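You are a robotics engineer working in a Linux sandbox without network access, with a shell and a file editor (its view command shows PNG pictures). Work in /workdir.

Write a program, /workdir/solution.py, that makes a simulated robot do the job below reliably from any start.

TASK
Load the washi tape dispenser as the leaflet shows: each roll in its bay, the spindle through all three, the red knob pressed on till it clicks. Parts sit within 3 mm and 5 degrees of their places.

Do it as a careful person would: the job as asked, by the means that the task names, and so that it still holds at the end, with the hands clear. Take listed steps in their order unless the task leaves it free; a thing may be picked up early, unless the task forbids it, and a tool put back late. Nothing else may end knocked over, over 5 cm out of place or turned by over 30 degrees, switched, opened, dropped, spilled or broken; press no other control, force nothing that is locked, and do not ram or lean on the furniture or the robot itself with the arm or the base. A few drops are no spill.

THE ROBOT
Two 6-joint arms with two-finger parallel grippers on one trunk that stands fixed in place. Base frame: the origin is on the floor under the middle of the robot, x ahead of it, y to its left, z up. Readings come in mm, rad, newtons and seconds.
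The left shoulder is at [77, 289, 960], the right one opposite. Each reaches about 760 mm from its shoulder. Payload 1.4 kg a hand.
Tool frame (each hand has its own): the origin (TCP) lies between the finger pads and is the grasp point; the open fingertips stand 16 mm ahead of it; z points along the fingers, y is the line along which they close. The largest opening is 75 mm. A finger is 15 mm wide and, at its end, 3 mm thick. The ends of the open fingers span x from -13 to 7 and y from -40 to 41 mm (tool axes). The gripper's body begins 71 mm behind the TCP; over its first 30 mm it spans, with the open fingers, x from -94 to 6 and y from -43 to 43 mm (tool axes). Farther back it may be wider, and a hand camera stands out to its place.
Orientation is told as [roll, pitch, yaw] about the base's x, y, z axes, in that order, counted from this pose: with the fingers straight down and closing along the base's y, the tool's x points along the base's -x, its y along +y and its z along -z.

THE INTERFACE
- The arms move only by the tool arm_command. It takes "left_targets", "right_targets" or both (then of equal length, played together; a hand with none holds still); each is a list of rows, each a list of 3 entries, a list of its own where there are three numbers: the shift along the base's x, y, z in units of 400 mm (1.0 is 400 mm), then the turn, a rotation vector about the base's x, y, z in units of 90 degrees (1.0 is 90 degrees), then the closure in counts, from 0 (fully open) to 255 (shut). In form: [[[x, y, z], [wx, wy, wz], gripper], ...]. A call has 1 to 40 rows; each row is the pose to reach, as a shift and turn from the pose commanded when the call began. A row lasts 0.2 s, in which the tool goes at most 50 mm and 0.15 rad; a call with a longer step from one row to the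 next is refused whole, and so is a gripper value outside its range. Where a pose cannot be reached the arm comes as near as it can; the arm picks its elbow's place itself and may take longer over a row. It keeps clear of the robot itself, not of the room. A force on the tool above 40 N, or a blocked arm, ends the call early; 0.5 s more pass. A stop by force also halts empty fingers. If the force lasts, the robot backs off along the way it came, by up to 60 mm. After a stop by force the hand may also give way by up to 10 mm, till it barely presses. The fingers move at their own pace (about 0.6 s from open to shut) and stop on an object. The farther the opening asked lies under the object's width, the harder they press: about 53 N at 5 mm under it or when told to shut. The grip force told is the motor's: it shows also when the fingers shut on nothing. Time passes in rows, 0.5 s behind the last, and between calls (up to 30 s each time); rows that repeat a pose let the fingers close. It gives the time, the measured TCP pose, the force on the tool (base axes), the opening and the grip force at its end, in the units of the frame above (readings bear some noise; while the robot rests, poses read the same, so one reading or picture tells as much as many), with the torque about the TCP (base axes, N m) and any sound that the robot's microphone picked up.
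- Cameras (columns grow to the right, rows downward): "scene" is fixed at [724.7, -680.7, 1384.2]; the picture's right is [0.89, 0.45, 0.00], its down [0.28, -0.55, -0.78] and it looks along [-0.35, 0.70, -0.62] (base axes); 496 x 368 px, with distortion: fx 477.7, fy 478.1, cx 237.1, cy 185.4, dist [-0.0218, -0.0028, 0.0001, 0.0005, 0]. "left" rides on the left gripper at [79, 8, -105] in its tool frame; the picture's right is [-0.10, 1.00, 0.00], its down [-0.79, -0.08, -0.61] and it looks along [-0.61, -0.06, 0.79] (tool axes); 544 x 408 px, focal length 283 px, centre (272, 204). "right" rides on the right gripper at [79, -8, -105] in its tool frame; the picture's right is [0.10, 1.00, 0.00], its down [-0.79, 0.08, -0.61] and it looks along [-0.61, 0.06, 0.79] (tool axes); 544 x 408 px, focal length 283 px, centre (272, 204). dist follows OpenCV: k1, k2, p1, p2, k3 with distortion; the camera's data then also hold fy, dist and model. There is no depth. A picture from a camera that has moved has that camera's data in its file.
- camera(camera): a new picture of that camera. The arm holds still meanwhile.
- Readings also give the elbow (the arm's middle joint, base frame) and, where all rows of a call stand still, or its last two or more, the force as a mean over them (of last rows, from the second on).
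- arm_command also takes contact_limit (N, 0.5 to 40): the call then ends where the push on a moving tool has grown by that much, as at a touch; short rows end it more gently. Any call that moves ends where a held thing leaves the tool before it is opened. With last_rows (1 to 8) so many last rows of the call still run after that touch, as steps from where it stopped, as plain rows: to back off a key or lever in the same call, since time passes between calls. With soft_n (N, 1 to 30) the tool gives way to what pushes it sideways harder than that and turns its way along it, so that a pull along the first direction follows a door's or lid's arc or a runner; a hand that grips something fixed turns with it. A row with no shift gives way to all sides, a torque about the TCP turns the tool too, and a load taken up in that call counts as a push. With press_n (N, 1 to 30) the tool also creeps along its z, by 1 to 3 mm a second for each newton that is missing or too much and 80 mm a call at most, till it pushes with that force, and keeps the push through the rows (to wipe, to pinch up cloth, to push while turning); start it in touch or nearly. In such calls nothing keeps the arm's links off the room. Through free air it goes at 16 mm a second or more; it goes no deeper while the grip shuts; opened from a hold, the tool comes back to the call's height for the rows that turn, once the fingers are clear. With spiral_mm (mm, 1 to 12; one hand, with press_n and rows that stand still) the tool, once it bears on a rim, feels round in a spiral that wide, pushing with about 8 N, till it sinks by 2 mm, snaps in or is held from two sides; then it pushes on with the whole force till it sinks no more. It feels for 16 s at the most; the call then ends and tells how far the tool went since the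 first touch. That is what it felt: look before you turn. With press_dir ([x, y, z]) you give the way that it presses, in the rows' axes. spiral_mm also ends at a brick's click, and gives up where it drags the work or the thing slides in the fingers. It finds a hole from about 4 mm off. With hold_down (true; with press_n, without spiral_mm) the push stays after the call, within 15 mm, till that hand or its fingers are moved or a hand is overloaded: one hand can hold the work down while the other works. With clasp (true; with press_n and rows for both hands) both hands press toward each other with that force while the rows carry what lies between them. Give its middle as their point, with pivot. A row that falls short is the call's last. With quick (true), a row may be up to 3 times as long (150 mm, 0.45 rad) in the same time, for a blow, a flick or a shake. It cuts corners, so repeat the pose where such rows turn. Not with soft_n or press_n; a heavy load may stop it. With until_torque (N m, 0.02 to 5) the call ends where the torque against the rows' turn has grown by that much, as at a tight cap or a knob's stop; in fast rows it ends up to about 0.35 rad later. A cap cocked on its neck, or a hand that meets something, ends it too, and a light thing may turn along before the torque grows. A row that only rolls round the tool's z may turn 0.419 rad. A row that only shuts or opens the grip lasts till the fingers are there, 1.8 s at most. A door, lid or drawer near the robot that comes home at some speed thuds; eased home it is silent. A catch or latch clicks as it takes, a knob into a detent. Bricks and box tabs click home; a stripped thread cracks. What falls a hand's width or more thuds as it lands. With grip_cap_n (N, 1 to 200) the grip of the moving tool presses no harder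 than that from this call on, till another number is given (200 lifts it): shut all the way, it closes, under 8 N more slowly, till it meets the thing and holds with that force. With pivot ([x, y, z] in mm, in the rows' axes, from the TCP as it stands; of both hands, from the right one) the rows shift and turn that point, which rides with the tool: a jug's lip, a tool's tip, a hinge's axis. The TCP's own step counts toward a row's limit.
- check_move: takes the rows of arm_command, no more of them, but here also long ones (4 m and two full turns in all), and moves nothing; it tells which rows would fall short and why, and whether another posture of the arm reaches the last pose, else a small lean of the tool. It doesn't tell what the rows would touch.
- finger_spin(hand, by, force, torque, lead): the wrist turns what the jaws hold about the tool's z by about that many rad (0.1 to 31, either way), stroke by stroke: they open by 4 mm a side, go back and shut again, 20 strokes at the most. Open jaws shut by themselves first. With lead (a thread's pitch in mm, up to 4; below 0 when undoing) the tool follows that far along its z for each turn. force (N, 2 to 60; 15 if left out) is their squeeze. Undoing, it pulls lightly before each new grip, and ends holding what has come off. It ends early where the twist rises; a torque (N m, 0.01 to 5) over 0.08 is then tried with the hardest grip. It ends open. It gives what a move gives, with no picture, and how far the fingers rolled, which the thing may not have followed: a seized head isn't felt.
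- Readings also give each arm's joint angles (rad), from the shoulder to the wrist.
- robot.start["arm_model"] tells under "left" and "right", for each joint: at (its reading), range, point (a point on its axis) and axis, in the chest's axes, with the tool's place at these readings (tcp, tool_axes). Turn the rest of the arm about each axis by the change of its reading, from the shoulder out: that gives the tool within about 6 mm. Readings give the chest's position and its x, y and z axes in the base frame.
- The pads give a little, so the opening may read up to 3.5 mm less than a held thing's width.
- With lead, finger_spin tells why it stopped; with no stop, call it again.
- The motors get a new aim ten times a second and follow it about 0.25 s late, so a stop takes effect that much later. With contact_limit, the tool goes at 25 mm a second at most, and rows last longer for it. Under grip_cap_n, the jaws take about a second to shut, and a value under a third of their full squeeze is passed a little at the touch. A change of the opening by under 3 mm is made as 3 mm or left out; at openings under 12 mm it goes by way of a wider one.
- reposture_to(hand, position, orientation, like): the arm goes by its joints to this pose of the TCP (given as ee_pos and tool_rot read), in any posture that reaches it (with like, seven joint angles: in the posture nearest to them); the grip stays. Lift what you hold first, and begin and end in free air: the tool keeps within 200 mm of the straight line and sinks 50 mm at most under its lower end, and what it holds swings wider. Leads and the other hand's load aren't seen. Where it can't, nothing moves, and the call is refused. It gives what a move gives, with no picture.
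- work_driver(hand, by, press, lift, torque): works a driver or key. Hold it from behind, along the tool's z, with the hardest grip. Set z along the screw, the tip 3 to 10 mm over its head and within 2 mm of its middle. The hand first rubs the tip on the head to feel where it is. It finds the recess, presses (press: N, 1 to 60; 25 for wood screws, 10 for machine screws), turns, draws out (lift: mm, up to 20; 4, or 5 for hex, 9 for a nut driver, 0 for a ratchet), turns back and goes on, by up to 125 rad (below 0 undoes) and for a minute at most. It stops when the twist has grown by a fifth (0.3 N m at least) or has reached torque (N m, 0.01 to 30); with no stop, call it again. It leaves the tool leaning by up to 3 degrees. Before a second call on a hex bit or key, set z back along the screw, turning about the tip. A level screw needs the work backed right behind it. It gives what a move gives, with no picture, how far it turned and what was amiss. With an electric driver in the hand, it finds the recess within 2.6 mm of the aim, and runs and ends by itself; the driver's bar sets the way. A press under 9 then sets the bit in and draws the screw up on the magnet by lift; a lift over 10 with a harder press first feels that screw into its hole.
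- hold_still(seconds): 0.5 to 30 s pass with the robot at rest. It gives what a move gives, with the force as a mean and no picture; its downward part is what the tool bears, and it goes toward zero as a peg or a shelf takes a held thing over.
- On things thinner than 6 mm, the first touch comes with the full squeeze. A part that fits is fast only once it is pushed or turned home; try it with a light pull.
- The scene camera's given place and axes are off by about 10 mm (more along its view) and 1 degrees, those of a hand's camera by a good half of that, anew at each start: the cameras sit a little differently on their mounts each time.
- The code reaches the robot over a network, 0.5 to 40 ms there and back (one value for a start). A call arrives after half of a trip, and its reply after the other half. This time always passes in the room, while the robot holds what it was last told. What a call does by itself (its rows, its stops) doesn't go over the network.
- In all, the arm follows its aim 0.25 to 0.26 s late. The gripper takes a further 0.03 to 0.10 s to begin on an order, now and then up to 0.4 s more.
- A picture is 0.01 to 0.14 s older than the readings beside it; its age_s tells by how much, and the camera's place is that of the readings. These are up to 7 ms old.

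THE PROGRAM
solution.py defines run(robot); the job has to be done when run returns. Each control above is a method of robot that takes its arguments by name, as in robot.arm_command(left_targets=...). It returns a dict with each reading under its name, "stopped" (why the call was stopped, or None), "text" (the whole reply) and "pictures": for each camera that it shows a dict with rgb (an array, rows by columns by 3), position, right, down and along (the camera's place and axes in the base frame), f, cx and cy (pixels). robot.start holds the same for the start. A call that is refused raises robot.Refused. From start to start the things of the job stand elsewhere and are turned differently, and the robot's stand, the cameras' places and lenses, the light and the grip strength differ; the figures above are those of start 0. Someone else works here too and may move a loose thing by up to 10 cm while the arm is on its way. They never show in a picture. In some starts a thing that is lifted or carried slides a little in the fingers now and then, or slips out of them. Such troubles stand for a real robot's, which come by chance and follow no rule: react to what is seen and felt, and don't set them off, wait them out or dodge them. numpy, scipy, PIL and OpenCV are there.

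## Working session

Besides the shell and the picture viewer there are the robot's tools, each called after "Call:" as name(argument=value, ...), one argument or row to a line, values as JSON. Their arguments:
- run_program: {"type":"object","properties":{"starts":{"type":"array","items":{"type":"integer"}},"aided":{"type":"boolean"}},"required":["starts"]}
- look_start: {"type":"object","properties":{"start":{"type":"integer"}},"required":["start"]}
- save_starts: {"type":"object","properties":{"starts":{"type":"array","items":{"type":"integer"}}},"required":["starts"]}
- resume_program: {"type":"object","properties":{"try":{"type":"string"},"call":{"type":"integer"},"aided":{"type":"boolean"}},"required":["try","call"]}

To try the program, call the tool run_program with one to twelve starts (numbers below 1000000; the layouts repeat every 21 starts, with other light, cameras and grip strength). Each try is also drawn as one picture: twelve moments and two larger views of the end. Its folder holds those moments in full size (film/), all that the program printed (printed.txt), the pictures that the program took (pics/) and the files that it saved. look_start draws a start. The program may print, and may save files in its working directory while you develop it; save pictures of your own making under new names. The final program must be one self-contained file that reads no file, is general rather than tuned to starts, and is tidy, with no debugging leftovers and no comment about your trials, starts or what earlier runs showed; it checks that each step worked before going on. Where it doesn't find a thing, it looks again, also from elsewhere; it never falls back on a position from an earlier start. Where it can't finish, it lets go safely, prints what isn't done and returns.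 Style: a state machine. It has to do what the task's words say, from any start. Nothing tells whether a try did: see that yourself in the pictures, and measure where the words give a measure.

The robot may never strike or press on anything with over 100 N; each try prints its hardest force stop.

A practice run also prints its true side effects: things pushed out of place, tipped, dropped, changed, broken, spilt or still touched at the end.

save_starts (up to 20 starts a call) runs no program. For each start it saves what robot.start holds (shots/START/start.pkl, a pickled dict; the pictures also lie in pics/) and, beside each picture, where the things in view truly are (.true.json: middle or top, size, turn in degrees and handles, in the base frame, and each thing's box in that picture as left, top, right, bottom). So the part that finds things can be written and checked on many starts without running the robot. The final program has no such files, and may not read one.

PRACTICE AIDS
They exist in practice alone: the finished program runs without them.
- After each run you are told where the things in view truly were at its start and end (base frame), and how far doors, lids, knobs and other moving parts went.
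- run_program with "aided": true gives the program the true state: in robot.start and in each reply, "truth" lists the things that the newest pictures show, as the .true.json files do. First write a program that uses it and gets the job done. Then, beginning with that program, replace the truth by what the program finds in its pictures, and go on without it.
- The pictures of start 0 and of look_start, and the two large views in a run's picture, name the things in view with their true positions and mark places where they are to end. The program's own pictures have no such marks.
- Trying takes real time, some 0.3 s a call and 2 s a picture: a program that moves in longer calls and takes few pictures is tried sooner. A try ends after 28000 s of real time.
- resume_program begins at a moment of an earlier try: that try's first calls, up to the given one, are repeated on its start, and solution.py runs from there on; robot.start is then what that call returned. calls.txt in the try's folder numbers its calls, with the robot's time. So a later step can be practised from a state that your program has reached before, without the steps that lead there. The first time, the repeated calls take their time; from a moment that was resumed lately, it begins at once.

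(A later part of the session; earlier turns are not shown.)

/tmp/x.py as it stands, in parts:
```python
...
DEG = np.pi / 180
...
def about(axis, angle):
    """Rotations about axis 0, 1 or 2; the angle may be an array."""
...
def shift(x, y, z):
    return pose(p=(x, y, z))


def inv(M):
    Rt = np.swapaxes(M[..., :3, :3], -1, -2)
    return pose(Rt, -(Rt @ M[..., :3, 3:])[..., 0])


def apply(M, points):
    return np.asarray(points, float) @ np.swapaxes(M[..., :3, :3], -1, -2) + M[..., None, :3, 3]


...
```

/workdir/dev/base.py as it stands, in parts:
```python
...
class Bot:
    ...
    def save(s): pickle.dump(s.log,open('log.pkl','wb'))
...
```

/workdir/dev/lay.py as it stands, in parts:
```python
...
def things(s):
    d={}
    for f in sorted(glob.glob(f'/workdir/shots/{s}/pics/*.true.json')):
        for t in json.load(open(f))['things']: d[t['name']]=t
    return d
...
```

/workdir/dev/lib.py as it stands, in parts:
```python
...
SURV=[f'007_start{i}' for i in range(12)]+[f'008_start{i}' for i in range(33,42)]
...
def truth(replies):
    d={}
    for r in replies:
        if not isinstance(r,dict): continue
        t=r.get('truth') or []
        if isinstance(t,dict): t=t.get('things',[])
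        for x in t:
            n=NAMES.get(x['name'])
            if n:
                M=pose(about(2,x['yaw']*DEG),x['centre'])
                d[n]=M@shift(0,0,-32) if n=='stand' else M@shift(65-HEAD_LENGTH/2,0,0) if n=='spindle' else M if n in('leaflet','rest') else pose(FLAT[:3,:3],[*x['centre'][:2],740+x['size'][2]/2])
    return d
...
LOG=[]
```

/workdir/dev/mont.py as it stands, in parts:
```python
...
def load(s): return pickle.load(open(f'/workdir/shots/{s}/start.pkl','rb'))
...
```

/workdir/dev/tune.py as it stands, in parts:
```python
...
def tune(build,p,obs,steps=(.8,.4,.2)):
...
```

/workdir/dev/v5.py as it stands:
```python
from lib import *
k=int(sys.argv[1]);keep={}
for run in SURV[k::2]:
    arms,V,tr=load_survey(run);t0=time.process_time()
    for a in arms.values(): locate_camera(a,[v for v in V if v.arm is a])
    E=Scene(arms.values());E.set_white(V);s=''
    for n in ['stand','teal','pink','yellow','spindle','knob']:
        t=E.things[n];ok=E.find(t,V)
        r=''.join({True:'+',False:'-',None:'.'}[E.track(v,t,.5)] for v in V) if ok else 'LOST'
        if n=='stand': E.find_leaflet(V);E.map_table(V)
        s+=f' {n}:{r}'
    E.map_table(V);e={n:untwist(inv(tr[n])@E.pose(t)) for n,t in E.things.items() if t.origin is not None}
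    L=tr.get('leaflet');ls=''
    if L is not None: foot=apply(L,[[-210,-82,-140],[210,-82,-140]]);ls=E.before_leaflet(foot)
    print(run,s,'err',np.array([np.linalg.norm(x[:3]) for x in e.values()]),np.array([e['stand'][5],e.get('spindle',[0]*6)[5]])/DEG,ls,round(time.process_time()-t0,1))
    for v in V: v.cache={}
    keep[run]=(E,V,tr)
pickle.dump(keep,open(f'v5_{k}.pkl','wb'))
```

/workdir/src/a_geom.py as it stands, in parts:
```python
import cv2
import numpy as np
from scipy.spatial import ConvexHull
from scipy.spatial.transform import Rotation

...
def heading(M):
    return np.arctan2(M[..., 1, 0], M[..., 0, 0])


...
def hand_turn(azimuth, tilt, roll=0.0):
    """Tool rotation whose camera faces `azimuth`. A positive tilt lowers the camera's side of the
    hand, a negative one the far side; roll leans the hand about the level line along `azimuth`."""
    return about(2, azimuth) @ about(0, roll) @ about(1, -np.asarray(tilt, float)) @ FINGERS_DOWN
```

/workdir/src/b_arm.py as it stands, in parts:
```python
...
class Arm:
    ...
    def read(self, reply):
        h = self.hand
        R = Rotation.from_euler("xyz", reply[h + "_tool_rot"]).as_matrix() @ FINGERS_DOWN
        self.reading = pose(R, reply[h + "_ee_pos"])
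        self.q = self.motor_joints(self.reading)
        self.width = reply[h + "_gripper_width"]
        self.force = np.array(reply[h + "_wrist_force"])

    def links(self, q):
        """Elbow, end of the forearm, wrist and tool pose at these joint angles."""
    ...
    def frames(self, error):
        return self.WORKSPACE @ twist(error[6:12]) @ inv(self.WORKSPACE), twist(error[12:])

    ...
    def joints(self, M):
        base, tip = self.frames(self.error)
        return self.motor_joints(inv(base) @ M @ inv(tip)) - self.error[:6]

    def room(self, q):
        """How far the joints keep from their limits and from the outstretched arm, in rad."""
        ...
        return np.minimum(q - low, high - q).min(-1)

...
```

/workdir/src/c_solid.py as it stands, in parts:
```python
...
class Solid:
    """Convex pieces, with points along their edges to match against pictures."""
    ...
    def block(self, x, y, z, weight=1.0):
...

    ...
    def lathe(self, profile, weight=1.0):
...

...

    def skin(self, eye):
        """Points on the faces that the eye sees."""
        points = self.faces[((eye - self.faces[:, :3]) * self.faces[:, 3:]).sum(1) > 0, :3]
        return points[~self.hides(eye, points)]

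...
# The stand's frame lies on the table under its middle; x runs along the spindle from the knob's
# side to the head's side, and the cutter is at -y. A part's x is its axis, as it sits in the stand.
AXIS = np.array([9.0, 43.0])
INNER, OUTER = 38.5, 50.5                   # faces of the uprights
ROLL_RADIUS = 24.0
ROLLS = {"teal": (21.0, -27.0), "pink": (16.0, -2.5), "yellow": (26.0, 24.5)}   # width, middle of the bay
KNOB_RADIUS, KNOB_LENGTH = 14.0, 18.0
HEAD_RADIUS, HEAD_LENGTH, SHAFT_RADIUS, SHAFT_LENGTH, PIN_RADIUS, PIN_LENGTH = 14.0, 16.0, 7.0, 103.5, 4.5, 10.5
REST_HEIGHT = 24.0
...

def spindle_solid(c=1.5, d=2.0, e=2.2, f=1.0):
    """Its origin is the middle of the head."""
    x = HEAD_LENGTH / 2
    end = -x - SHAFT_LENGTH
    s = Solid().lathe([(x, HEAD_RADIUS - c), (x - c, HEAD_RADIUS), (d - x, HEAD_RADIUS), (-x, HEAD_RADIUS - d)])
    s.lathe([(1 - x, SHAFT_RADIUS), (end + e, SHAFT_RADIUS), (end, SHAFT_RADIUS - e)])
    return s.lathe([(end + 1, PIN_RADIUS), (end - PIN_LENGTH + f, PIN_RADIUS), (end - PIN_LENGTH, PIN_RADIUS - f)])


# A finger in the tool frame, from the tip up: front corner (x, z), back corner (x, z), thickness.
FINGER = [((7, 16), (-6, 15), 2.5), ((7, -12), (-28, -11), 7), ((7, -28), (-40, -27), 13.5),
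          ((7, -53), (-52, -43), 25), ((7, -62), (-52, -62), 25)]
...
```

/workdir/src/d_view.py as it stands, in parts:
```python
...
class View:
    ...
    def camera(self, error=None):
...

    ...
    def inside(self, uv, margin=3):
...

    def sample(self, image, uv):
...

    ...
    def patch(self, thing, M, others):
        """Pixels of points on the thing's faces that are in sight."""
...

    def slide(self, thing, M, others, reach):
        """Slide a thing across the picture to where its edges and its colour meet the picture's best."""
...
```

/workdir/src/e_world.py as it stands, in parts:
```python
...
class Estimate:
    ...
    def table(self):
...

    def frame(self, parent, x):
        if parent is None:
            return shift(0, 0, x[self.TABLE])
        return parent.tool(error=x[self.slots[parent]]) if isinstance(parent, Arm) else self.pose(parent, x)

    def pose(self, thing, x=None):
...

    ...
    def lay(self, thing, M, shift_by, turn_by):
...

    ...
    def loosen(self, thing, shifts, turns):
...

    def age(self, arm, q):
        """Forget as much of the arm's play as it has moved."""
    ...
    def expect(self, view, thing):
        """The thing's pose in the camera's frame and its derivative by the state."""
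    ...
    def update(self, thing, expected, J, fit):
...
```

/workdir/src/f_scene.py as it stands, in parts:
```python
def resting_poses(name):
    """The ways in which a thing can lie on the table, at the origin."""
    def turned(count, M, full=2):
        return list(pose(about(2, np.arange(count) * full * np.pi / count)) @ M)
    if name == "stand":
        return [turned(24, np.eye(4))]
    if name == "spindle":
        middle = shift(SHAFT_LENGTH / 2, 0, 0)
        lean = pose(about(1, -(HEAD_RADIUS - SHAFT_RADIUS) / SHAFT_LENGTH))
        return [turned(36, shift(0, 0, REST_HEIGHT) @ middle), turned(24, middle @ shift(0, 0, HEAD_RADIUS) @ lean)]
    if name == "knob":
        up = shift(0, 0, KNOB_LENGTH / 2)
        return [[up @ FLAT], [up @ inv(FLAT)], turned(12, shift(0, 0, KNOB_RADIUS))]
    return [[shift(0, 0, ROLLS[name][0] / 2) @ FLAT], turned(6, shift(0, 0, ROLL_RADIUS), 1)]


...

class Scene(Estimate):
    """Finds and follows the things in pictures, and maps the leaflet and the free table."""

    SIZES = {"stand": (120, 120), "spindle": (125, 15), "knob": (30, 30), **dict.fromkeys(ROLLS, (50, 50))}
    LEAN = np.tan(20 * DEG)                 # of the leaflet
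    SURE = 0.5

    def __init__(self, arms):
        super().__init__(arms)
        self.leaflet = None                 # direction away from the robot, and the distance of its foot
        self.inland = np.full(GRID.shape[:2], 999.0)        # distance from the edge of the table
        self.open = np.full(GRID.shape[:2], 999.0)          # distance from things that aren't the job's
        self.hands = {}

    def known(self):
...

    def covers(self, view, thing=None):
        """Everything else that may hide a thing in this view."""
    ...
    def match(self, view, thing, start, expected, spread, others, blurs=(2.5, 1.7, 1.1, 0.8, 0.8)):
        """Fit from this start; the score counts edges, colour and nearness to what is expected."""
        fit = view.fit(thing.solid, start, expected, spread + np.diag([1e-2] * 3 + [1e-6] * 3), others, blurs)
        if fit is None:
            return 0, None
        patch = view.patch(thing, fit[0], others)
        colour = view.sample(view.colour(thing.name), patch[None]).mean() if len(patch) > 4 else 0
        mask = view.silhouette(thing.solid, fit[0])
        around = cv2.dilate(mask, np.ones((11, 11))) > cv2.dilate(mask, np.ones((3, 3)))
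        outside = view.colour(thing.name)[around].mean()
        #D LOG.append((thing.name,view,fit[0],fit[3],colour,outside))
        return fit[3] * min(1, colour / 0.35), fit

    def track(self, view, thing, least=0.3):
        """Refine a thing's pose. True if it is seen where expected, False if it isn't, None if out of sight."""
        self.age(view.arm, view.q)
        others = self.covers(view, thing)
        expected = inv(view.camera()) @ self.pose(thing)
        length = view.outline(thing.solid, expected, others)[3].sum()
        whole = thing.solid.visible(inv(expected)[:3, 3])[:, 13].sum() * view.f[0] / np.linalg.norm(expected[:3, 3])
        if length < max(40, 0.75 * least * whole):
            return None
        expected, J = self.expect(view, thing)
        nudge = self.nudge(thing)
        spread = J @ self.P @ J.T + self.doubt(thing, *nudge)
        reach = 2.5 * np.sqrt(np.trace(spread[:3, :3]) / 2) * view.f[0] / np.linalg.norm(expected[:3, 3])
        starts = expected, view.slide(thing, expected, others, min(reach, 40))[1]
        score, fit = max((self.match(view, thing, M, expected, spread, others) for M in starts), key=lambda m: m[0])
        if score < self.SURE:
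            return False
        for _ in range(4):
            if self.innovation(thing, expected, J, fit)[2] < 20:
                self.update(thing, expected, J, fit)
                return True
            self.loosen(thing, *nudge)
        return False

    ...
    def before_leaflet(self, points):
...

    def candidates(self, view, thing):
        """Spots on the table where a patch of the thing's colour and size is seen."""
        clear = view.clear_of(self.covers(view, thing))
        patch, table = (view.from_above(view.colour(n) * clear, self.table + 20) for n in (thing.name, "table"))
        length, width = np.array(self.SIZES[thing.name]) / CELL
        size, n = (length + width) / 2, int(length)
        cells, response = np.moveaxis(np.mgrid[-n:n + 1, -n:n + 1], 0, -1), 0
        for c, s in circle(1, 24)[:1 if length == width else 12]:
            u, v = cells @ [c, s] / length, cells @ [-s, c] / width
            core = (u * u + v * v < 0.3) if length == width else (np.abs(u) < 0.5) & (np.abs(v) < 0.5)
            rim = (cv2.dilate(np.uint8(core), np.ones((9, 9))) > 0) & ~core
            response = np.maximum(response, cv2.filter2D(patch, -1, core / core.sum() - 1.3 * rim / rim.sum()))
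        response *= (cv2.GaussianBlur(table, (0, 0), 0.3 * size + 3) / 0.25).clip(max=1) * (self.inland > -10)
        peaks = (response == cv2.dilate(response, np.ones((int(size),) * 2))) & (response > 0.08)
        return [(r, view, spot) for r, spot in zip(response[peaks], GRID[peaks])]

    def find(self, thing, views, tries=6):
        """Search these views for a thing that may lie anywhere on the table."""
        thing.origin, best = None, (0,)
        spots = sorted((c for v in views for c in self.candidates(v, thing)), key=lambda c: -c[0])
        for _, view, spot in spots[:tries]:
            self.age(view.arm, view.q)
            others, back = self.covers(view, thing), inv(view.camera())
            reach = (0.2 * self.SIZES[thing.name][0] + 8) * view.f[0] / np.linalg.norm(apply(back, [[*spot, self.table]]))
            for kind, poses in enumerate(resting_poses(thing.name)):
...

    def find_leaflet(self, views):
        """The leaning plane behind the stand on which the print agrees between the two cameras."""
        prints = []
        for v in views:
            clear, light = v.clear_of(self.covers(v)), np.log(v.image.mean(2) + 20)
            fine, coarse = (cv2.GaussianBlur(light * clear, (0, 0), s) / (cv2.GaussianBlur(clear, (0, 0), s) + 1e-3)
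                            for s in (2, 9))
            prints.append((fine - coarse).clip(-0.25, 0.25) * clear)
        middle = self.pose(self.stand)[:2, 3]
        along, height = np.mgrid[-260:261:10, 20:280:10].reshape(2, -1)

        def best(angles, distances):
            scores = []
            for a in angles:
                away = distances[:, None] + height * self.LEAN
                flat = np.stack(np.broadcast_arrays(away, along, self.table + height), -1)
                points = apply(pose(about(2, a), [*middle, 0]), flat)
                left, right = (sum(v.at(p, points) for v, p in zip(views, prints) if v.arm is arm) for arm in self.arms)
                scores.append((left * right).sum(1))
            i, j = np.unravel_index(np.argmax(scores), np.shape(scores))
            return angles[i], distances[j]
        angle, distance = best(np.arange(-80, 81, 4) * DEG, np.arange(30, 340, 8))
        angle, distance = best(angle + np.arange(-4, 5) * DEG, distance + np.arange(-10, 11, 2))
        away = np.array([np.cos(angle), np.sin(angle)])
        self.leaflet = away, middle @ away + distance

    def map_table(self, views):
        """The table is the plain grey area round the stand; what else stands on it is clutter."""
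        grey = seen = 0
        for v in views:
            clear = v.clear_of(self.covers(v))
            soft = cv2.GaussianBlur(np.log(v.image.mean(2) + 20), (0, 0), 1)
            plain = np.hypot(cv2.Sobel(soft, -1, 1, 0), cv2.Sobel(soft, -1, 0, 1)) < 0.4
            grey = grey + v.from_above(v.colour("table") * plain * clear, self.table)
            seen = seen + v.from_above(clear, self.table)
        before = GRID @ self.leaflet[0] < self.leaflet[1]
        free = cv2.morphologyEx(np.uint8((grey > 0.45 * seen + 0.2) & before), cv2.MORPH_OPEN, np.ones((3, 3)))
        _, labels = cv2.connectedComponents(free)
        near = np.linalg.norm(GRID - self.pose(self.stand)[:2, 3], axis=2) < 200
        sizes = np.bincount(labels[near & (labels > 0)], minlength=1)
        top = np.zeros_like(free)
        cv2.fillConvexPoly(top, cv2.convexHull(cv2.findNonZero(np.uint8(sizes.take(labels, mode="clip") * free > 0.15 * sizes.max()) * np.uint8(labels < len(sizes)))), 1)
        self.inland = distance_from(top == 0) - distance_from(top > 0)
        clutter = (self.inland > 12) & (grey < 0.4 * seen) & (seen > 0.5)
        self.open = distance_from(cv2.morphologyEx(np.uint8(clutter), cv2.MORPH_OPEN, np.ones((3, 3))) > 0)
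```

View /workdir/v/a.png

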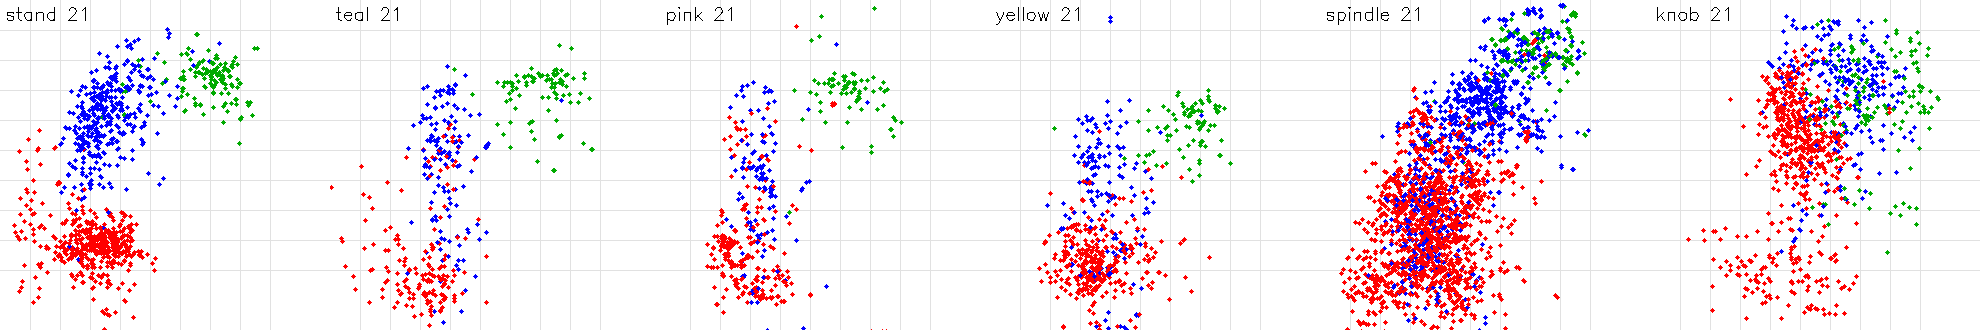

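```bash
cd /workdir; python3 - <<'E'
s=open('src/f_scene.py').read()
s=s.replace('''        #D LOG.append((thing.name,view,fit[0],fit[3],colour,outside))
        return fit[3] * min(1, colour / 0.35), fit''','''        return fit[3] - 0.4 * max(0, 0.65 - colour + outside), fit''')
s=s.replace("SURE = 0.5","SURE = 0.42                             # least score of a fit that is believed")
s=s.replace('''Refine a thing's pose. True if it is seen where expected, False if it isn't, None if out of sight."""''','''Refine a thing's pose from a view and tell the score, or None if it should be out of sight."""''')
s=s.replace('''            return False
        for _ in range(4):''','''            return score
        for _ in range(4):''').replace('''                return True
            self.loosen(thing, *nudge)
        return False''','''                return score
            self.loosen(thing, *nudge)
        return 0.0''')
old=s[s.index("    def find(self"):s.index("    def find_leaflet")]
new='''    def guesses(self, thing, view, spot):
        """Fits of the thing, in each way that it can lie, at a spot of one view."""
        self.age(view.arm, view.q)
        others, back = self.covers(view, thing), inv(view.camera())
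        reach = (0.2 * self.SIZES[thing.name][0] + 8) * view.f[0] / np.linalg.norm(apply(back, [[*spot, self.table]]))
        for poses in resting_poses(thing.name):
            slid = [(*view.slide(thing, back @ G, others, reach), G) for G in shift(*spot, self.table) @ poses]
            for _, start, guess in sorted(slid, key=lambda s: -s[0])[:1 + len(poses) // 8]:
                self.lay(thing, guess, 20, 12 * DEG)
                expected, J = self.expect(view, thing)
                score, fit = self.match(view, thing, start, expected, J @ self.P @ J.T, others, (4, 3, 2, 1.3, 0.8, 0.8))
                if score > self.SURE:
                    seen, k = view.camera() @ fit[0], int(abs(guess[2, 0]) > 0.5)
                    yaw = np.arctan2(*seen[1::-1, k]) - np.arctan2(*guess[1::-1, k])
                    yield score, pose(about(2, yaw) @ guess[:3, :3], [*seen[:2, 3], guess[2, 3]]), view, fit

    def find(self, thing, views, tries=5):
        """Search these views for a thing that may lie anywhere on the table."""
        spots = sorted((c for v in views for c in self.candidates(v, thing)), key=lambda c: -c[0])
        guesses = sorted((g for _, view, spot in spots[:tries] for g in self.guesses(thing, view, spot)),
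                         key=lambda g: -g[0])
        thing.origin = None
        before, judged = self.save(), []
        for score, M, view, fit in guesses:
            if len(judged) > 4 or score < guesses[0][0] - 0.2:
                break
            if not any(np.abs((M - N)[:3, [0, 3]] / [0.2, 8]).max() < 1 for _, N, _ in judged):
                self.lay(thing, M, 20, 12 * DEG)
                self.age(view.arm, view.q)
                self.update(thing, *self.expect(view, thing), fit)
                scores = [score] + [s for v in views if v is not view for s in [self.track(v, thing, 0.6)] if s is not None]
                judged.append(((np.sum(scores) + 0.2) / (len(scores) + 0.5), M, self.save()))
                self.restore(before)
        score, _, state = max(judged, key=lambda j: j[0], default=(0, 0, 0))
        #D print(thing.name,[(round(s,2),M[:3,3].round(),M[:3,0].round(1)) for s,M,_ in judged])
        if score > (0.57 if thing.name == "knob" else 0.47):
            self.restore(state)
        return thing.origin is not None

'''
s=s.replace(old,new)
s=s.replace("        response *= (cv2","        response = response * (cv2")
old=s[s.index("        _, labels = cv2.connectedComponents(free)"):s.index("        self.inland = distance_from")]
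s=s.replace(old,'''        count, labels = cv2.connectedComponents(free)
        near = np.linalg.norm(GRID - self.pose(self.stand)[:2, 3], axis=2) < 250
        sizes = np.bincount(labels[near & (free > 0)], minlength=count)
        cells = cv2.findNonZero(np.uint8(sizes[labels] > 0.15 * sizes.max()))
        top = cv2.fillConvexPoly(np.zeros_like(free), cv2.convexHull(cells), 1)
''')
open('src/f_scene.py','w').write(s)
s=open('src/e_world.py').read()
s=s.replace('''    def frame(self, parent''','''    def save(self):
        return self.x.copy(), self.P.copy(), dict(self.last_q), [(t.parent, t.origin) for t in self.things.values()]

    def restore(self, state):
        self.x, self.P, self.last_q = state[0].copy(), state[1].copy(), dict(state[2])
        for thing, place in zip(self.things.values(), state[3]):
            thing.parent, thing.origin = place
        for arm in self.arms:
            arm.error = self.x[self.slots[arm]]

    def frame(self, parent''')
open('src/e_world.py','w').write(s)
s=open('dev/v5.py').read()
s=s.replace("r=''.join({True:'+',False:'-',None:'.'}[E.track(v,t,.5)] for v in V) if ok else 'LOST'","r='ok' if ok else 'LOST'").replace("s+=f' {n}:{r}'","s+='' if ok else ' LOST '+n")
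open('dev/v5.py','w').write(s)
E
cd dev; export OMP_NUM_THREADS=1 OPENBLAS_NUM_THREADS=1; D=1 python3 v5.py 0 > o1 & D=1 python3 v5.py 1 >o2; wait; cat o1 o2 | grep start; cat o1 o2 | sed 's/array//g' | grep -E '^(spindle|knob)' | head -8 | cut -c1-250
```

```text
007_start0  err [15.  14.6 14.3 16.5 13.9 15.3] [-0.1  0.3] [3.2 3.2] 11.4
007_start2  err [11.3 13.6 12.1 12.3 13.5 13.5] [-0.3 -0.9] [13.3 -0.5] 11.6
007_start4  err [ 8.6  9.6 12.1  9.6  6.5  8.3] [-0.2  0.1] [12.4 -1.4] 11.3
007_start6  err [ 8.7  6.8  6.2  8.6 12.9  9.3] [-1.1 -0.7] [12.6 -1.2] 11.3
007_start8  err [13.  11.4 14.6 13.7 15.7 13.4] [-0.9 -0.5] [ 6.1 -7.7] 11.4
007_start10  err [12.6 16.  16.1 13.2 13.2 17.1] [0.9 1. ]  11.7
008_start33  err [3.1 2.3 3.3 3.4 4.7 3.9] [-0.5 -0.2] [6.4 6.4] 12.1
008_start35  err [6.7 6.  4.1 6.2 8.  6.6] [-0.2 -0.2] [-1.5  5.4] 12.4
008_start37  err [10.8 12.6 13.1 14.3  9.7 10.5] [-0.1  0.2] [2.8 2.8] 11.7
008_start39  err [11.1 11.9 13.8  9.1  7.5 14.2] [0.7 1. ] [6.9 6.9] 11.4
008_start41  err [15.4 18.1 21.1 15.2 11.5 13.3] [1.  0.9] [3.7 3.7] 12.2
007_start1  err [14.1 15.2 14.5 14.4 15.  15.6] [-0.8  0.2] [-2.7 -2.7] 12.5
007_start3  LOST pink LOST yellow err [1.6 3.3 1.9 1.8] [-0.1  0.4] [7.5 7.5] 10.3
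007_start5  err [5.3 5.5 8.4 5.9 7.4 6.5] [-0.6 -0.3] [7.6 7.6] 11.7
007_start7  err [7.3 6.3 5.9 4.8 6.  5.9] [-0.5 -0.9] [20.6  6.8] 10.3
007_start9  err [14.4 15.4 11.5 12.4 19.1 10.3] [-1.1 -4.5] [ 4.  -2.9] 11.9
007_start11  err [4.4 7.6 6.9 5.5 3.7 8.1] [0.5 0.6] [5. 5.] 10.6
008_start34  err [ 8.4  9.  11.  10.9 10.9 10.2] [-0.6 -0.7] [15.   1.2] 10.9
008_start36  err [3.8 4.3 4.3 3.6 2.7 3.1] [ 0.5 -0.3] [16.2  9.3] 10.6
008_start38  err [17.  18.6 14.9 15.9 17.5 15.4] [-0.4 -0.9] [  3.4 -10.4] 13.1
008_start40  err [6.4 8.1 7.9 5.9 3.8 7.7] [0.2 0.5] [14.6  7.8] 12.5
spindle [(np.float64(0.74), ([ 574., -274.,  760.]), ([ 0.7, -0.7,  0. ])), (np.float64(0.68), ([ 587., -291.,  750.]), ([ 0.7, -0.7,  0.1])), (np.float64(0.65), ([ 582., -279.,  750.]), ([ 0.7, -0.7,  0.1])), (np.float64(0.69), ([ 565., -266.,  760.
knob [(np.float64(0.83), ([ 408., -162.,  745.]), ([ 0.,  0., -1.]))]
spindle [(np.float64(0.56), ([484.,  -6., 761.]), ([-0.7,  0.7,  0. ])), (np.float64(0.71), ([564., -93., 761.]), ([ 0.7, -0.7,  0. ])), (np.float64(0.66), ([ 574., -101.,  751.]), ([ 0.7, -0.7,  0.1])), (np.float64(0.64), ([562., -88., 751.]), ([ 0.
knob [(np.float64(0.83), ([632.,  20., 746.]), ([ 0., -0., -1.])), (np.float64(0.69), ([623.,  16., 751.]), ([ 0.8, -0.6,  0. ])), (np.float64(0.66), ([625.,  23., 751.]), ([ 0.1, -1. ,  0. ])), (np.float64(0.65), ([624.,  25., 751.]), ([ 0.4, -0.9, 
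spindle [(np.float64(0.74), ([ 564., -215.,  764.]), ([ 0.7, -0.8,  0. ])), (np.float64(0.68), ([ 569., -216.,  754.]), ([ 0.6, -0.8,  0.1])), (np.float64(0.68), ([ 573., -226.,  754.]), ([ 0.7, -0.8,  0.1])), (np.float64(0.67), ([ 554., -208.,  764.
knob [(np.float64(0.82), ([443., -64., 749.]), ([ 0., -0., -1.])), (np.float64(0.65), ([441., -67., 754.]), ([0.9, 0.5, 0. ]))]
spindle [(np.float64(0.66), ([ 563., -349.,  760.]), ([ 0.8, -0.7,  0. ])), (np.float64(0.62), ([ 573., -355.,  750.]), ([ 0.8, -0.7,  0.1])), (np.float64(0.55), ([ 488., -283.,  750.]), ([-0.8,  0.6,  0.1])), (np.float64(0.62), ([ 572., -363.,  750.
knob [(np.float64(0.68), ([307., -78., 746.]), ([ 0., -0., -1.])), (np.float64(0.53), ([306., -77., 746.]), ([ 0., -0.,  1.]))]
```

```bash
cd /workdir
python3 - <<'E'
s=open('src/f_scene.py').read()
s=s.replace('''        colour = view.sample(view.colour(thing.name), patch[None]).mean() if len(patch) > 4 else 0
''','''        colours = np.maximum(view.colour(thing.name), 0.5 * view.cache["hsv"][1][..., 0])
        colour = view.sample(colours, patch[None]).mean() if len(patch) > 4 else 0
''')
s=s.replace('''        middle = shift(SHAFT_LENGTH / 2, 0, 0)
        lean = pose(about(1, -(HEAD_RADIUS''','''        middle = shift(-SHAFT_LENGTH / 2, 0, 0)
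        lean = pose(about(1, (HEAD_RADIUS''')
s=s.replace('else 0.47)','else 0.45)')
open('src/f_scene.py','w').write(s)
s=open('src/c_solid.py').read()
old=s[s.index('def spindle_solid'):s.index('# A finger in the tool')]
s=s.replace(old,'''def spindle_solid():
    """Its origin is the middle of the head, and x points to the pin."""
    x, r = HEAD_LENGTH / 2, HEAD_RADIUS
    end = x + SHAFT_LENGTH
    s = Solid().lathe([(-x, r - 1.5), (1.5 - x, r), (x - 1.5, r), (x, r - 1.5)])
    s.lathe([(x - 1, SHAFT_RADIUS), (end - 2.2, SHAFT_RADIUS), (end, SHAFT_RADIUS - 2.2)])
    return s.lathe([(end - 1, PIN_RADIUS), (end + PIN_LENGTH - 1, PIN_RADIUS), (end + PIN_LENGTH, PIN_RADIUS - 1)])


''')
s=s.replace("A part's x is its axis, as it sits in the stand.","A part's x is its axis; the knob's points to its mouth.")
s=s.replace('''    def skin(self''','''    def distance(self, points):
        """Distance of the points from the solid, never too high; negative inside."""
        corners = np.vstack(self.corners)
        out = np.maximum(corners.min(0) - points, points - corners.max(0)).max(-1)
        near = out < 70
        out[near] = np.min([(points[near] @ p[:, :3].T + p[:, 3]).max(1) for p in self.planes], 0)
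        return out

    def skin(self''')
open('src/c_solid.py','w').write(s)
s=open('dev/lib.py').read()
s=s.replace("M@shift(65-HEAD_LENGTH/2,0,0) if","M@shift(65-HEAD_LENGTH/2,0,0)@pose(about(2,np.pi)) if")
open('dev/lib.py','w').write(s)
E
cat > src/g_plan.py <<'E'


# ---------------------------------------------------------------- planning

HALF_TURN = pose(about(2, np.pi))
LENGTHS = {"knob": KNOB_LENGTH, "spindle": HEAD_LENGTH, **{name: ROLLS[name][0] for name in ROLLS}}
WIDTHS = {"stand": OUTER - INNER, "knob": 2 * KNOB_RADIUS, "spindle": 2 * HEAD_RADIUS,
          **dict.fromkeys(ROLLS, 2 * ROLL_RADIUS)}          # between the pads
OPENING = 15.0                              # more than that, as the fingers come and go
HOVER = shift(0, 0, 45)
TRAVEL = SHAFT_LENGTH + PIN_LENGTH + 8      # of the spindle, from before the stand to its place
FAIR, GOOD = 0.6, 1.2                       # ease of a pose; see Planner.ease


def seats(name):
    """Where a part belongs, in the stand's frame."""
    if name == "spindle":
        return [shift(OUTER + HEAD_LENGTH / 2, *AXIS) @ HALF_TURN]
    if name == "knob":
        return [shift(OUTER - SHAFT_LENGTH - KNOB_LENGTH / 2, *AXIS)]
    return [shift(ROLLS[name][1], *AXIS) @ turn for turn in (np.eye(4), HALF_TURN)]


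def grip(name, azimuth, tilt):
    """The tool's pose in a part's frame: the pads lie on its diameter and stay behind its leading face."""
    R, middle = hand_turn(azimuth * DEG, tilt * DEG), np.array([0, 0, 8.0])
    pad = (np.array([[-6, 0, 15], [7, 0, 16], [7, 0, -8], [-25, 0, -8]]) - middle) @ R.T
    lead = pad[:2 if name in ROLLS else 4, 0].max()
    return pose(R, [LENGTHS[name] / 2 - (1.5 if name == "spindle" else 3) - lead, 0, 0] - R @ middle)


def loading_grips(name):
    """The grips by which a part can be put into the stand."""
    ways = {"spindle": [(180, -12), (180, 0), (180, -25), (0, 42), (0, 52)], "knob": [(0, 58), (0, 63), (0, 42)]}
    return [grip(name, *way) for way in ways.get(name, [(0, 58), (0, 63), (0, 45), (0, 30)])]


def shifting_grips(name):
    """The grips by which a thing can be moved about on the table."""
    if name == "stand":
        return [shift(k * (INNER + OUTER) / 2, 5, 50) @ pose(hand_turn(side * np.pi / 2, tilt * DEG)) @ shift(0, 0, -6)
                for k in (-1, 1) for side in (-1, 1) for tilt in (0, 15, 30, 45)]
    return [grip(name, 0, tilt) for tilt in (90, 105, 120, 128, 75, 60)]


def spins(name, step=10, most=180):
    """Turns of a part about its axis, which change nothing."""
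    return pose(about(0, [0.0] if name == "stand" else np.arange(-most, most + (most < 180), step) * DEG))


def hand_spheres(width):
    """Centres, radii and the clearance wanted of spheres that stand for the hand."""
    rows, half = [], width / 2
    table = np.array([[*front, *back, thick] for front, back, thick in FINGER])
    for level in (0, 0.3, 0.65, 1, 1.6, 2.2, 2.7, 3.2):
        fx, fz, bx, bz, thick = (np.interp(level, range(len(table)), column) for column in table.T)
        rows += [(fx + t * (bx - fx), k * (half + y), fz + t * (bz - fz), 0, 2 + level)
                 for t in np.linspace(0, 1, 2 + int(level + 0.7)) for k in (-1, 1) for y in (0, thick)]
    rows += [(x, y, -67, 6, 7) for x in (1, -29, -59, -89) for y in np.linspace(-half - 29, half + 29, 6)]
    rows += [(x, y, -86, 15, 8) for x in (-8, -44, -80) for y in (-29, 0, 29)]
    rows += [(-44, 0, z, 35, 10) for z in (-120, -150)] + [(79, 0, -105, 18, 7), (55, 0, -120, 12, 7), (25, 0, -125, 12, 7)]
    return np.array(rows, float)


@dataclass
class Move:
    """A way to take a thing and bring it somewhere."""
    ease: float
    arm: Arm
    grip: np.ndarray                        # the tool in the thing's frame as it is taken
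    end: np.ndarray                         # the thing's pose as it is let go, spun as the tool will hold it
    flip: np.ndarray = None


class Planner(Scene):
    """Judges poses of the arms and chooses grips, places and routes."""

    def __init__(self, arms):
        super().__init__(arms)
        self.rest = None                    # pose of the spindle's rest
        self.rest_solid = Solid().block((-36, 36), (-17, 17), (0, REST_HEIGHT + 1), 0)

    def spheres(self, arm, q, width, load=None):
        """Centres of the spheres of an arm at these joint angles, their radii and the clearance wanted."""
        rows = hand_spheres(width)
        if load is not None:
            thing, place = load
            points = apply(place, thing.solid.faces[::len(thing.solid.faces) // 60 + 1, :3])
            rows = np.vstack([rows, np.c_[points, np.tile([0, 4], (len(points), 1))]])
        elbow, end, wrist, M = arm.links(q + arm.error[:6])
        limb = [wrist, end] + [end + (elbow - end) * t for t in (0.25, 0.5, 0.75, 1)]
        centres = np.concatenate([apply(M, rows[:, :3]), np.stack(limb, -2)], -2)
        return apply(arm.frames(arm.error)[0], centres), np.r_[rows[:, 3], [42] * 6], np.r_[rows[:, 4], [12] * 6]

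    def distance(self, points, poses):
        """From the points to the room and to the things, which `poses` may leave out or put elsewhere."""
        height = points[..., 2] - self.table
        out = np.minimum(height, np.maximum(points[..., 0] - 125, points[..., 2] - 1000))
        if self.leaflet:
            out = np.minimum(out, self.before_leaflet(points) - 10)
            out = np.minimum(out, np.maximum(look_up(self.open, points) - 6, height - 62))
        bodies = [(t.solid, poses[t] if t in poses else self.pose(t), 0 if t is self.stand else 1.5) for t in self.known()]
        for solid, M, margin in bodies + [(self.rest_solid, self.rest, 1)]:
            if M is not None:
                low = height < M[2, 3] - self.table + 140
                out[low] = np.minimum(out[low], solid.distance(apply(inv(M), points[low])) - margin)
        return out

    def ease_at(self, arm, q, width, poses, load=None, beside=None):
        """How well an arm keeps from its limits and from obstacles: 0 is touching, 1 is the
        clearance wanted, and more than 2 isn't told. `beside` holds the other arm's joints."""
        ease = (arm.room(q) / 0.12).clip(max=2)
        chosen = ease > 0
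        if chosen.any():
            centres, radii, wanted = self.spheres(arm, q[chosen], width, load)
            free = (self.distance(centres, poses) - radii) / wanted
            free[:, wanted < 3] += 0.4
            if beside is not None:
                other = next(a for a in self.arms if a is not arm)
                theirs, sizes, _ = self.spheres(other, beside, other.width)
                theirs, sizes = theirs[sizes > 0], sizes[sizes > 0]
                apart = (cdist(centres[:, ::3].reshape(-1, 3), theirs) - sizes).min(1).reshape(len(centres), -1)
                free[:, ::3] = np.minimum(free[:, ::3], (apart - radii[::3] - 10) / 15)
            ease[chosen] = np.minimum(ease[chosen], free.min(1))
        return ease

    def ease(self, arm, tools, width, poses, also=(HOVER,)):
        """The same for tool poses, each together with the poses that these shifts of it give."""
        q = arm.joints(tools.reshape(-1, 4, 4))
        reach = np.min([arm.room(arm.joints(M @ tools.reshape(-1, 4, 4))) for M in (np.eye(4), *also)], 0)
        ease = reach / 0.12
        chosen = ease > 0
        ease[chosen] = np.minimum(ease[chosen], self.ease_at(arm, q[chosen], width, poses))
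        return (ease + 0.15 * reach.clip(0, 0.7)).reshape(tools.shape[:-2])

    def taking(self, arm, thing, G, M=None, poses=None):
        """Best ease, and the tool's pose in the thing's frame, of taking a thing at M by this grip."""
        M = self.pose(thing) if M is None else M
        grips = spins(thing.name) @ G
        if thing.name in ROLLS:
            grips = np.concatenate([grips, HALF_TURN @ grips])
        ease = self.ease(arm, M[..., None, :, :] @ grips, WIDTHS[thing.name] + OPENING, {**(poses or {}), thing: None})
        return ease.max(-1), grips[ease.argmax(-1)]

    def loading(self, arm, thing, G, stand, poses):
        """Best ease of loading a part by this grip, and the part's pose in the stand's frame for it."""
        name = thing.name
        ends = np.concatenate([seat @ spins(name, *((6, 6) if name in ROLLS else (10, 60))) for seat in seats(name)])
        width, poses = WIDTHS[name] + 8, {**poses, thing: None, self.stand: None}
        if name in ROLLS:
            stages = [shift(0, 0, 3) @ ends]
        else:
            stages = [ends @ shift(-back, 0, 0) for back in ((0, TRAVEL / 2, TRAVEL) if name == "spindle" else (0, 30))]
        tools = stand[..., None, :, :] @ (np.array(stages) @ G)[:, None]
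        ease = self.ease(arm, tools, width, poses).min(0)
        rows = hand_spheres(width)
        own = (self.stand.solid.distance(apply(stages[0] @ G, rows[:, :3])) - rows[:, 3]) / rows[:, 4]
        spin = np.arccos(np.abs(ends[:, 2, 2]).clip(max=1))
        ease = np.minimum(ease, 1.2 + 1.5 * own.min(1)) - (1.5 if name in ROLLS else 0.2) * spin
        return ease.max(-1).reshape(stand.shape[:-2]), ends[ease.argmax(-1)].reshape(stand.shape)
E
python3 - <<'E'
s=open('/workdir/src/a_geom.py').read()
s=s.replace("import cv2\n","from dataclasses import dataclass\n\nimport cv2\n").replace("from scipy.spatial.transform","from scipy.spatial.distance import cdist\nfrom scipy.spatial.transform")
open('/workdir/src/a_geom.py','w').write(s)
s=open('/workdir/src/f_scene.py').read()
s=s.replace('''class Scene(Estimate):''','''def look_up(cells, points):
    i, j = (((points[..., k] - GRID[0, 0, k]) / CELL + 0.5).astype(int).clip(0, cells.shape[k] - 1) for k in (0, 1))
    return cells[i, j]


class Scene(Estimate):''')
s=s.replace("        clutter = (self.inland > 12) & (grey < 0.4 * seen) & (seen > 0.5)\n","""        ground = np.dstack([GRID, np.full(GRID.shape[:2], self.table + 20)])
        ours = np.min([t.solid.distance(apply(inv(self.pose(t)), ground)) for t in self.known()], 0) < 32
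        clutter = (self.inland > 12) & (grey < 0.4 * seen) & (seen > 0.5) & ~ours
""")
open('/workdir/src/f_scene.py','w').write(s)
s=open('/workdir/dev/v5.py').read()
s=s.replace("Scene(arms","Planner(arms")
open('/workdir/dev/v5.py','w').write(s)
E
cd dev; export OMP_NUM_THREADS=1 OPENBLAS_NUM_THREADS=1; python3 v5.py 0 > o1 & python3 v5.py 1 >o2; wait; cat o1 o2 | grep -E "LOST|Error"
cat > p1.py <<'E'
from lib import *
K={**pickle.load(open('v5_0.pkl','rb')),**pickle.load(open('v5_1.pkl','rb'))}
for run in SURV:
    E,V,tr=K[run];T=E.things;S=E.pose(E.stand);sp=E.pose(T['spindle']);E.rest=pose(about(2,heading(sp)),[*apply(sp,[[50.5,0,0]])[0,:2],E.table]);t0=time.time()
    loose={T[n]:None for n in T if n not in('stand','spindle')};s=''
    for n in ['teal','pink','yellow','spindle','knob']:
        s+=f' | {n[:2]}'
        for a in E.arms:
            r=[(float(E.taking(a,T[n],G)[0]),float(E.loading(a,T[n],G,S,loose)[0])) for G in loading_grips(n)[:5 if n=='spindle' else 2]]
            i=np.argmax([min(x)+.01*sum(x) for x in r]);s+=' %4.1f/%4.1f'%tuple(np.clip(r[i],-.9,9))+(str(i) if n=='spindle' else '')
    print(run[9:].rjust(2),s,round(time.time()-t0,1))
E
python3 p1.py
```

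```text
007_start3  LOST yellow err [1.5 4.  1.9 3.1 2.2] [0.1 0.5] [7.6 7.6] 10.3
 0  | te  0.8/ 1.4  1.9/ 1.1 | pi  0.8/ 1.4  1.4/ 1.9 | ye  1.9/ 2.1  1.9/ 2.0 | sp -0.9/-0.91  2.1/-0.21 | kn -0.2/ 1.7  2.0/ 1.3 0.1
 1  | te  2.0/ 2.1  1.8/ 2.0 | pi  1.5/ 1.4  1.5/ 1.3 | ye  1.7/ 2.1  1.9/ 1.3 | sp -0.9/-0.91  2.1/ 0.21 | kn -0.9/ 2.1  0.4/ 2.0 0.1
 2  | te  1.9/ 2.1  1.5/-0.9 | pi  1.9/ 2.1  0.3/-0.9 | ye  1.9/ 2.1  0.7/-0.9 | sp -0.9/-0.91  2.1/ 0.61 | kn -0.9/ 2.1 -0.9/-0.9 0.1Traceback (most recent call last):
  File "/workdir/dev/p1.py", line 9, in <module>
    r=[(float(E.taking(a,T[n],G)[0]),float(E.loading(a,T[n],G,S,loose)[0])) for G in loading_grips(n)[:5 if n=='spindle' else 2]]
              ~~~~~~~~^^^^^^^^^^
  File "/workdir/src/g_plan.py", line 138, in taking
    M = self.pose(thing) if M is None else M
        ~~~~~~~~~^^^^^^^
  File "/workdir/src/e_world.py", line 55, in pose
    return self.frame(thing.parent, x) @ thing.origin @ twist(x[thing.slot])
           ~~~~~~~~~~~~~~~~~~~~~~~~~~~~^~~~~~~~~~~~~~
ValueError: matmul: Input operand 1 does not have enough dimensions (has 0, gufunc core with signature (n?,k),(k,m?)->(n?,m?) requires 1)
```

```bash
cd /workdir; ls; wc -l src/* dev/*
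```

```text
dev
pics
runs
shots
solution.py
src
start0
v
       94 src/a_geom.py
      158 src/b_arm.py
      166 src/c_solid.py
      192 src/d_view.py
      118 src/e_world.py
      218 src/f_scene.py
      160 src/g_plan.py
       30 dev/ba0.py
      104 dev/base.py
       16 dev/c1.pkl
       12 dev/c1.py
       18 dev/c2.py
    12114 dev/c2_005_start1.pkl
    76943 dev/c2_005_start4.pkl
       19 dev/c3.py
       12 dev/c4.py
       21 dev/c5.py
        5 dev/c6.pkl
       56 dev/c6.py
       16 dev/ex1.py
       33 dev/ex2.py
       33 dev/ex3.py
       14 dev/k1.py
       23 dev/lay.py
       33 dev/lib.py
       42 dev/models.py
       10 dev/mont.py
       11 dev/o1
       10 dev/o2
       11 dev/p1.py
       15 dev/rec.py
       26 dev/show.py
       33 dev/t1.py
        9 dev/t2.py
       32 dev/tune.py
       11 dev/v1.py
  1099018 dev/v2.pkl
       25 dev/v2.py
   133278 dev/v3.pkl
       28 dev/v3.py
       18 dev/v4.py
       18 dev/v5.py
   585531 dev/v5_0.pkl
   550179 dev/v5_1.pkl
        9 dev/v6.py
       14 dev/v7.py
      309 dev/v7_0.pkl
      253 dev/v7_1.pkl
       12 dev/v8.py
      145 dev/vis.py
  2459655 total
```

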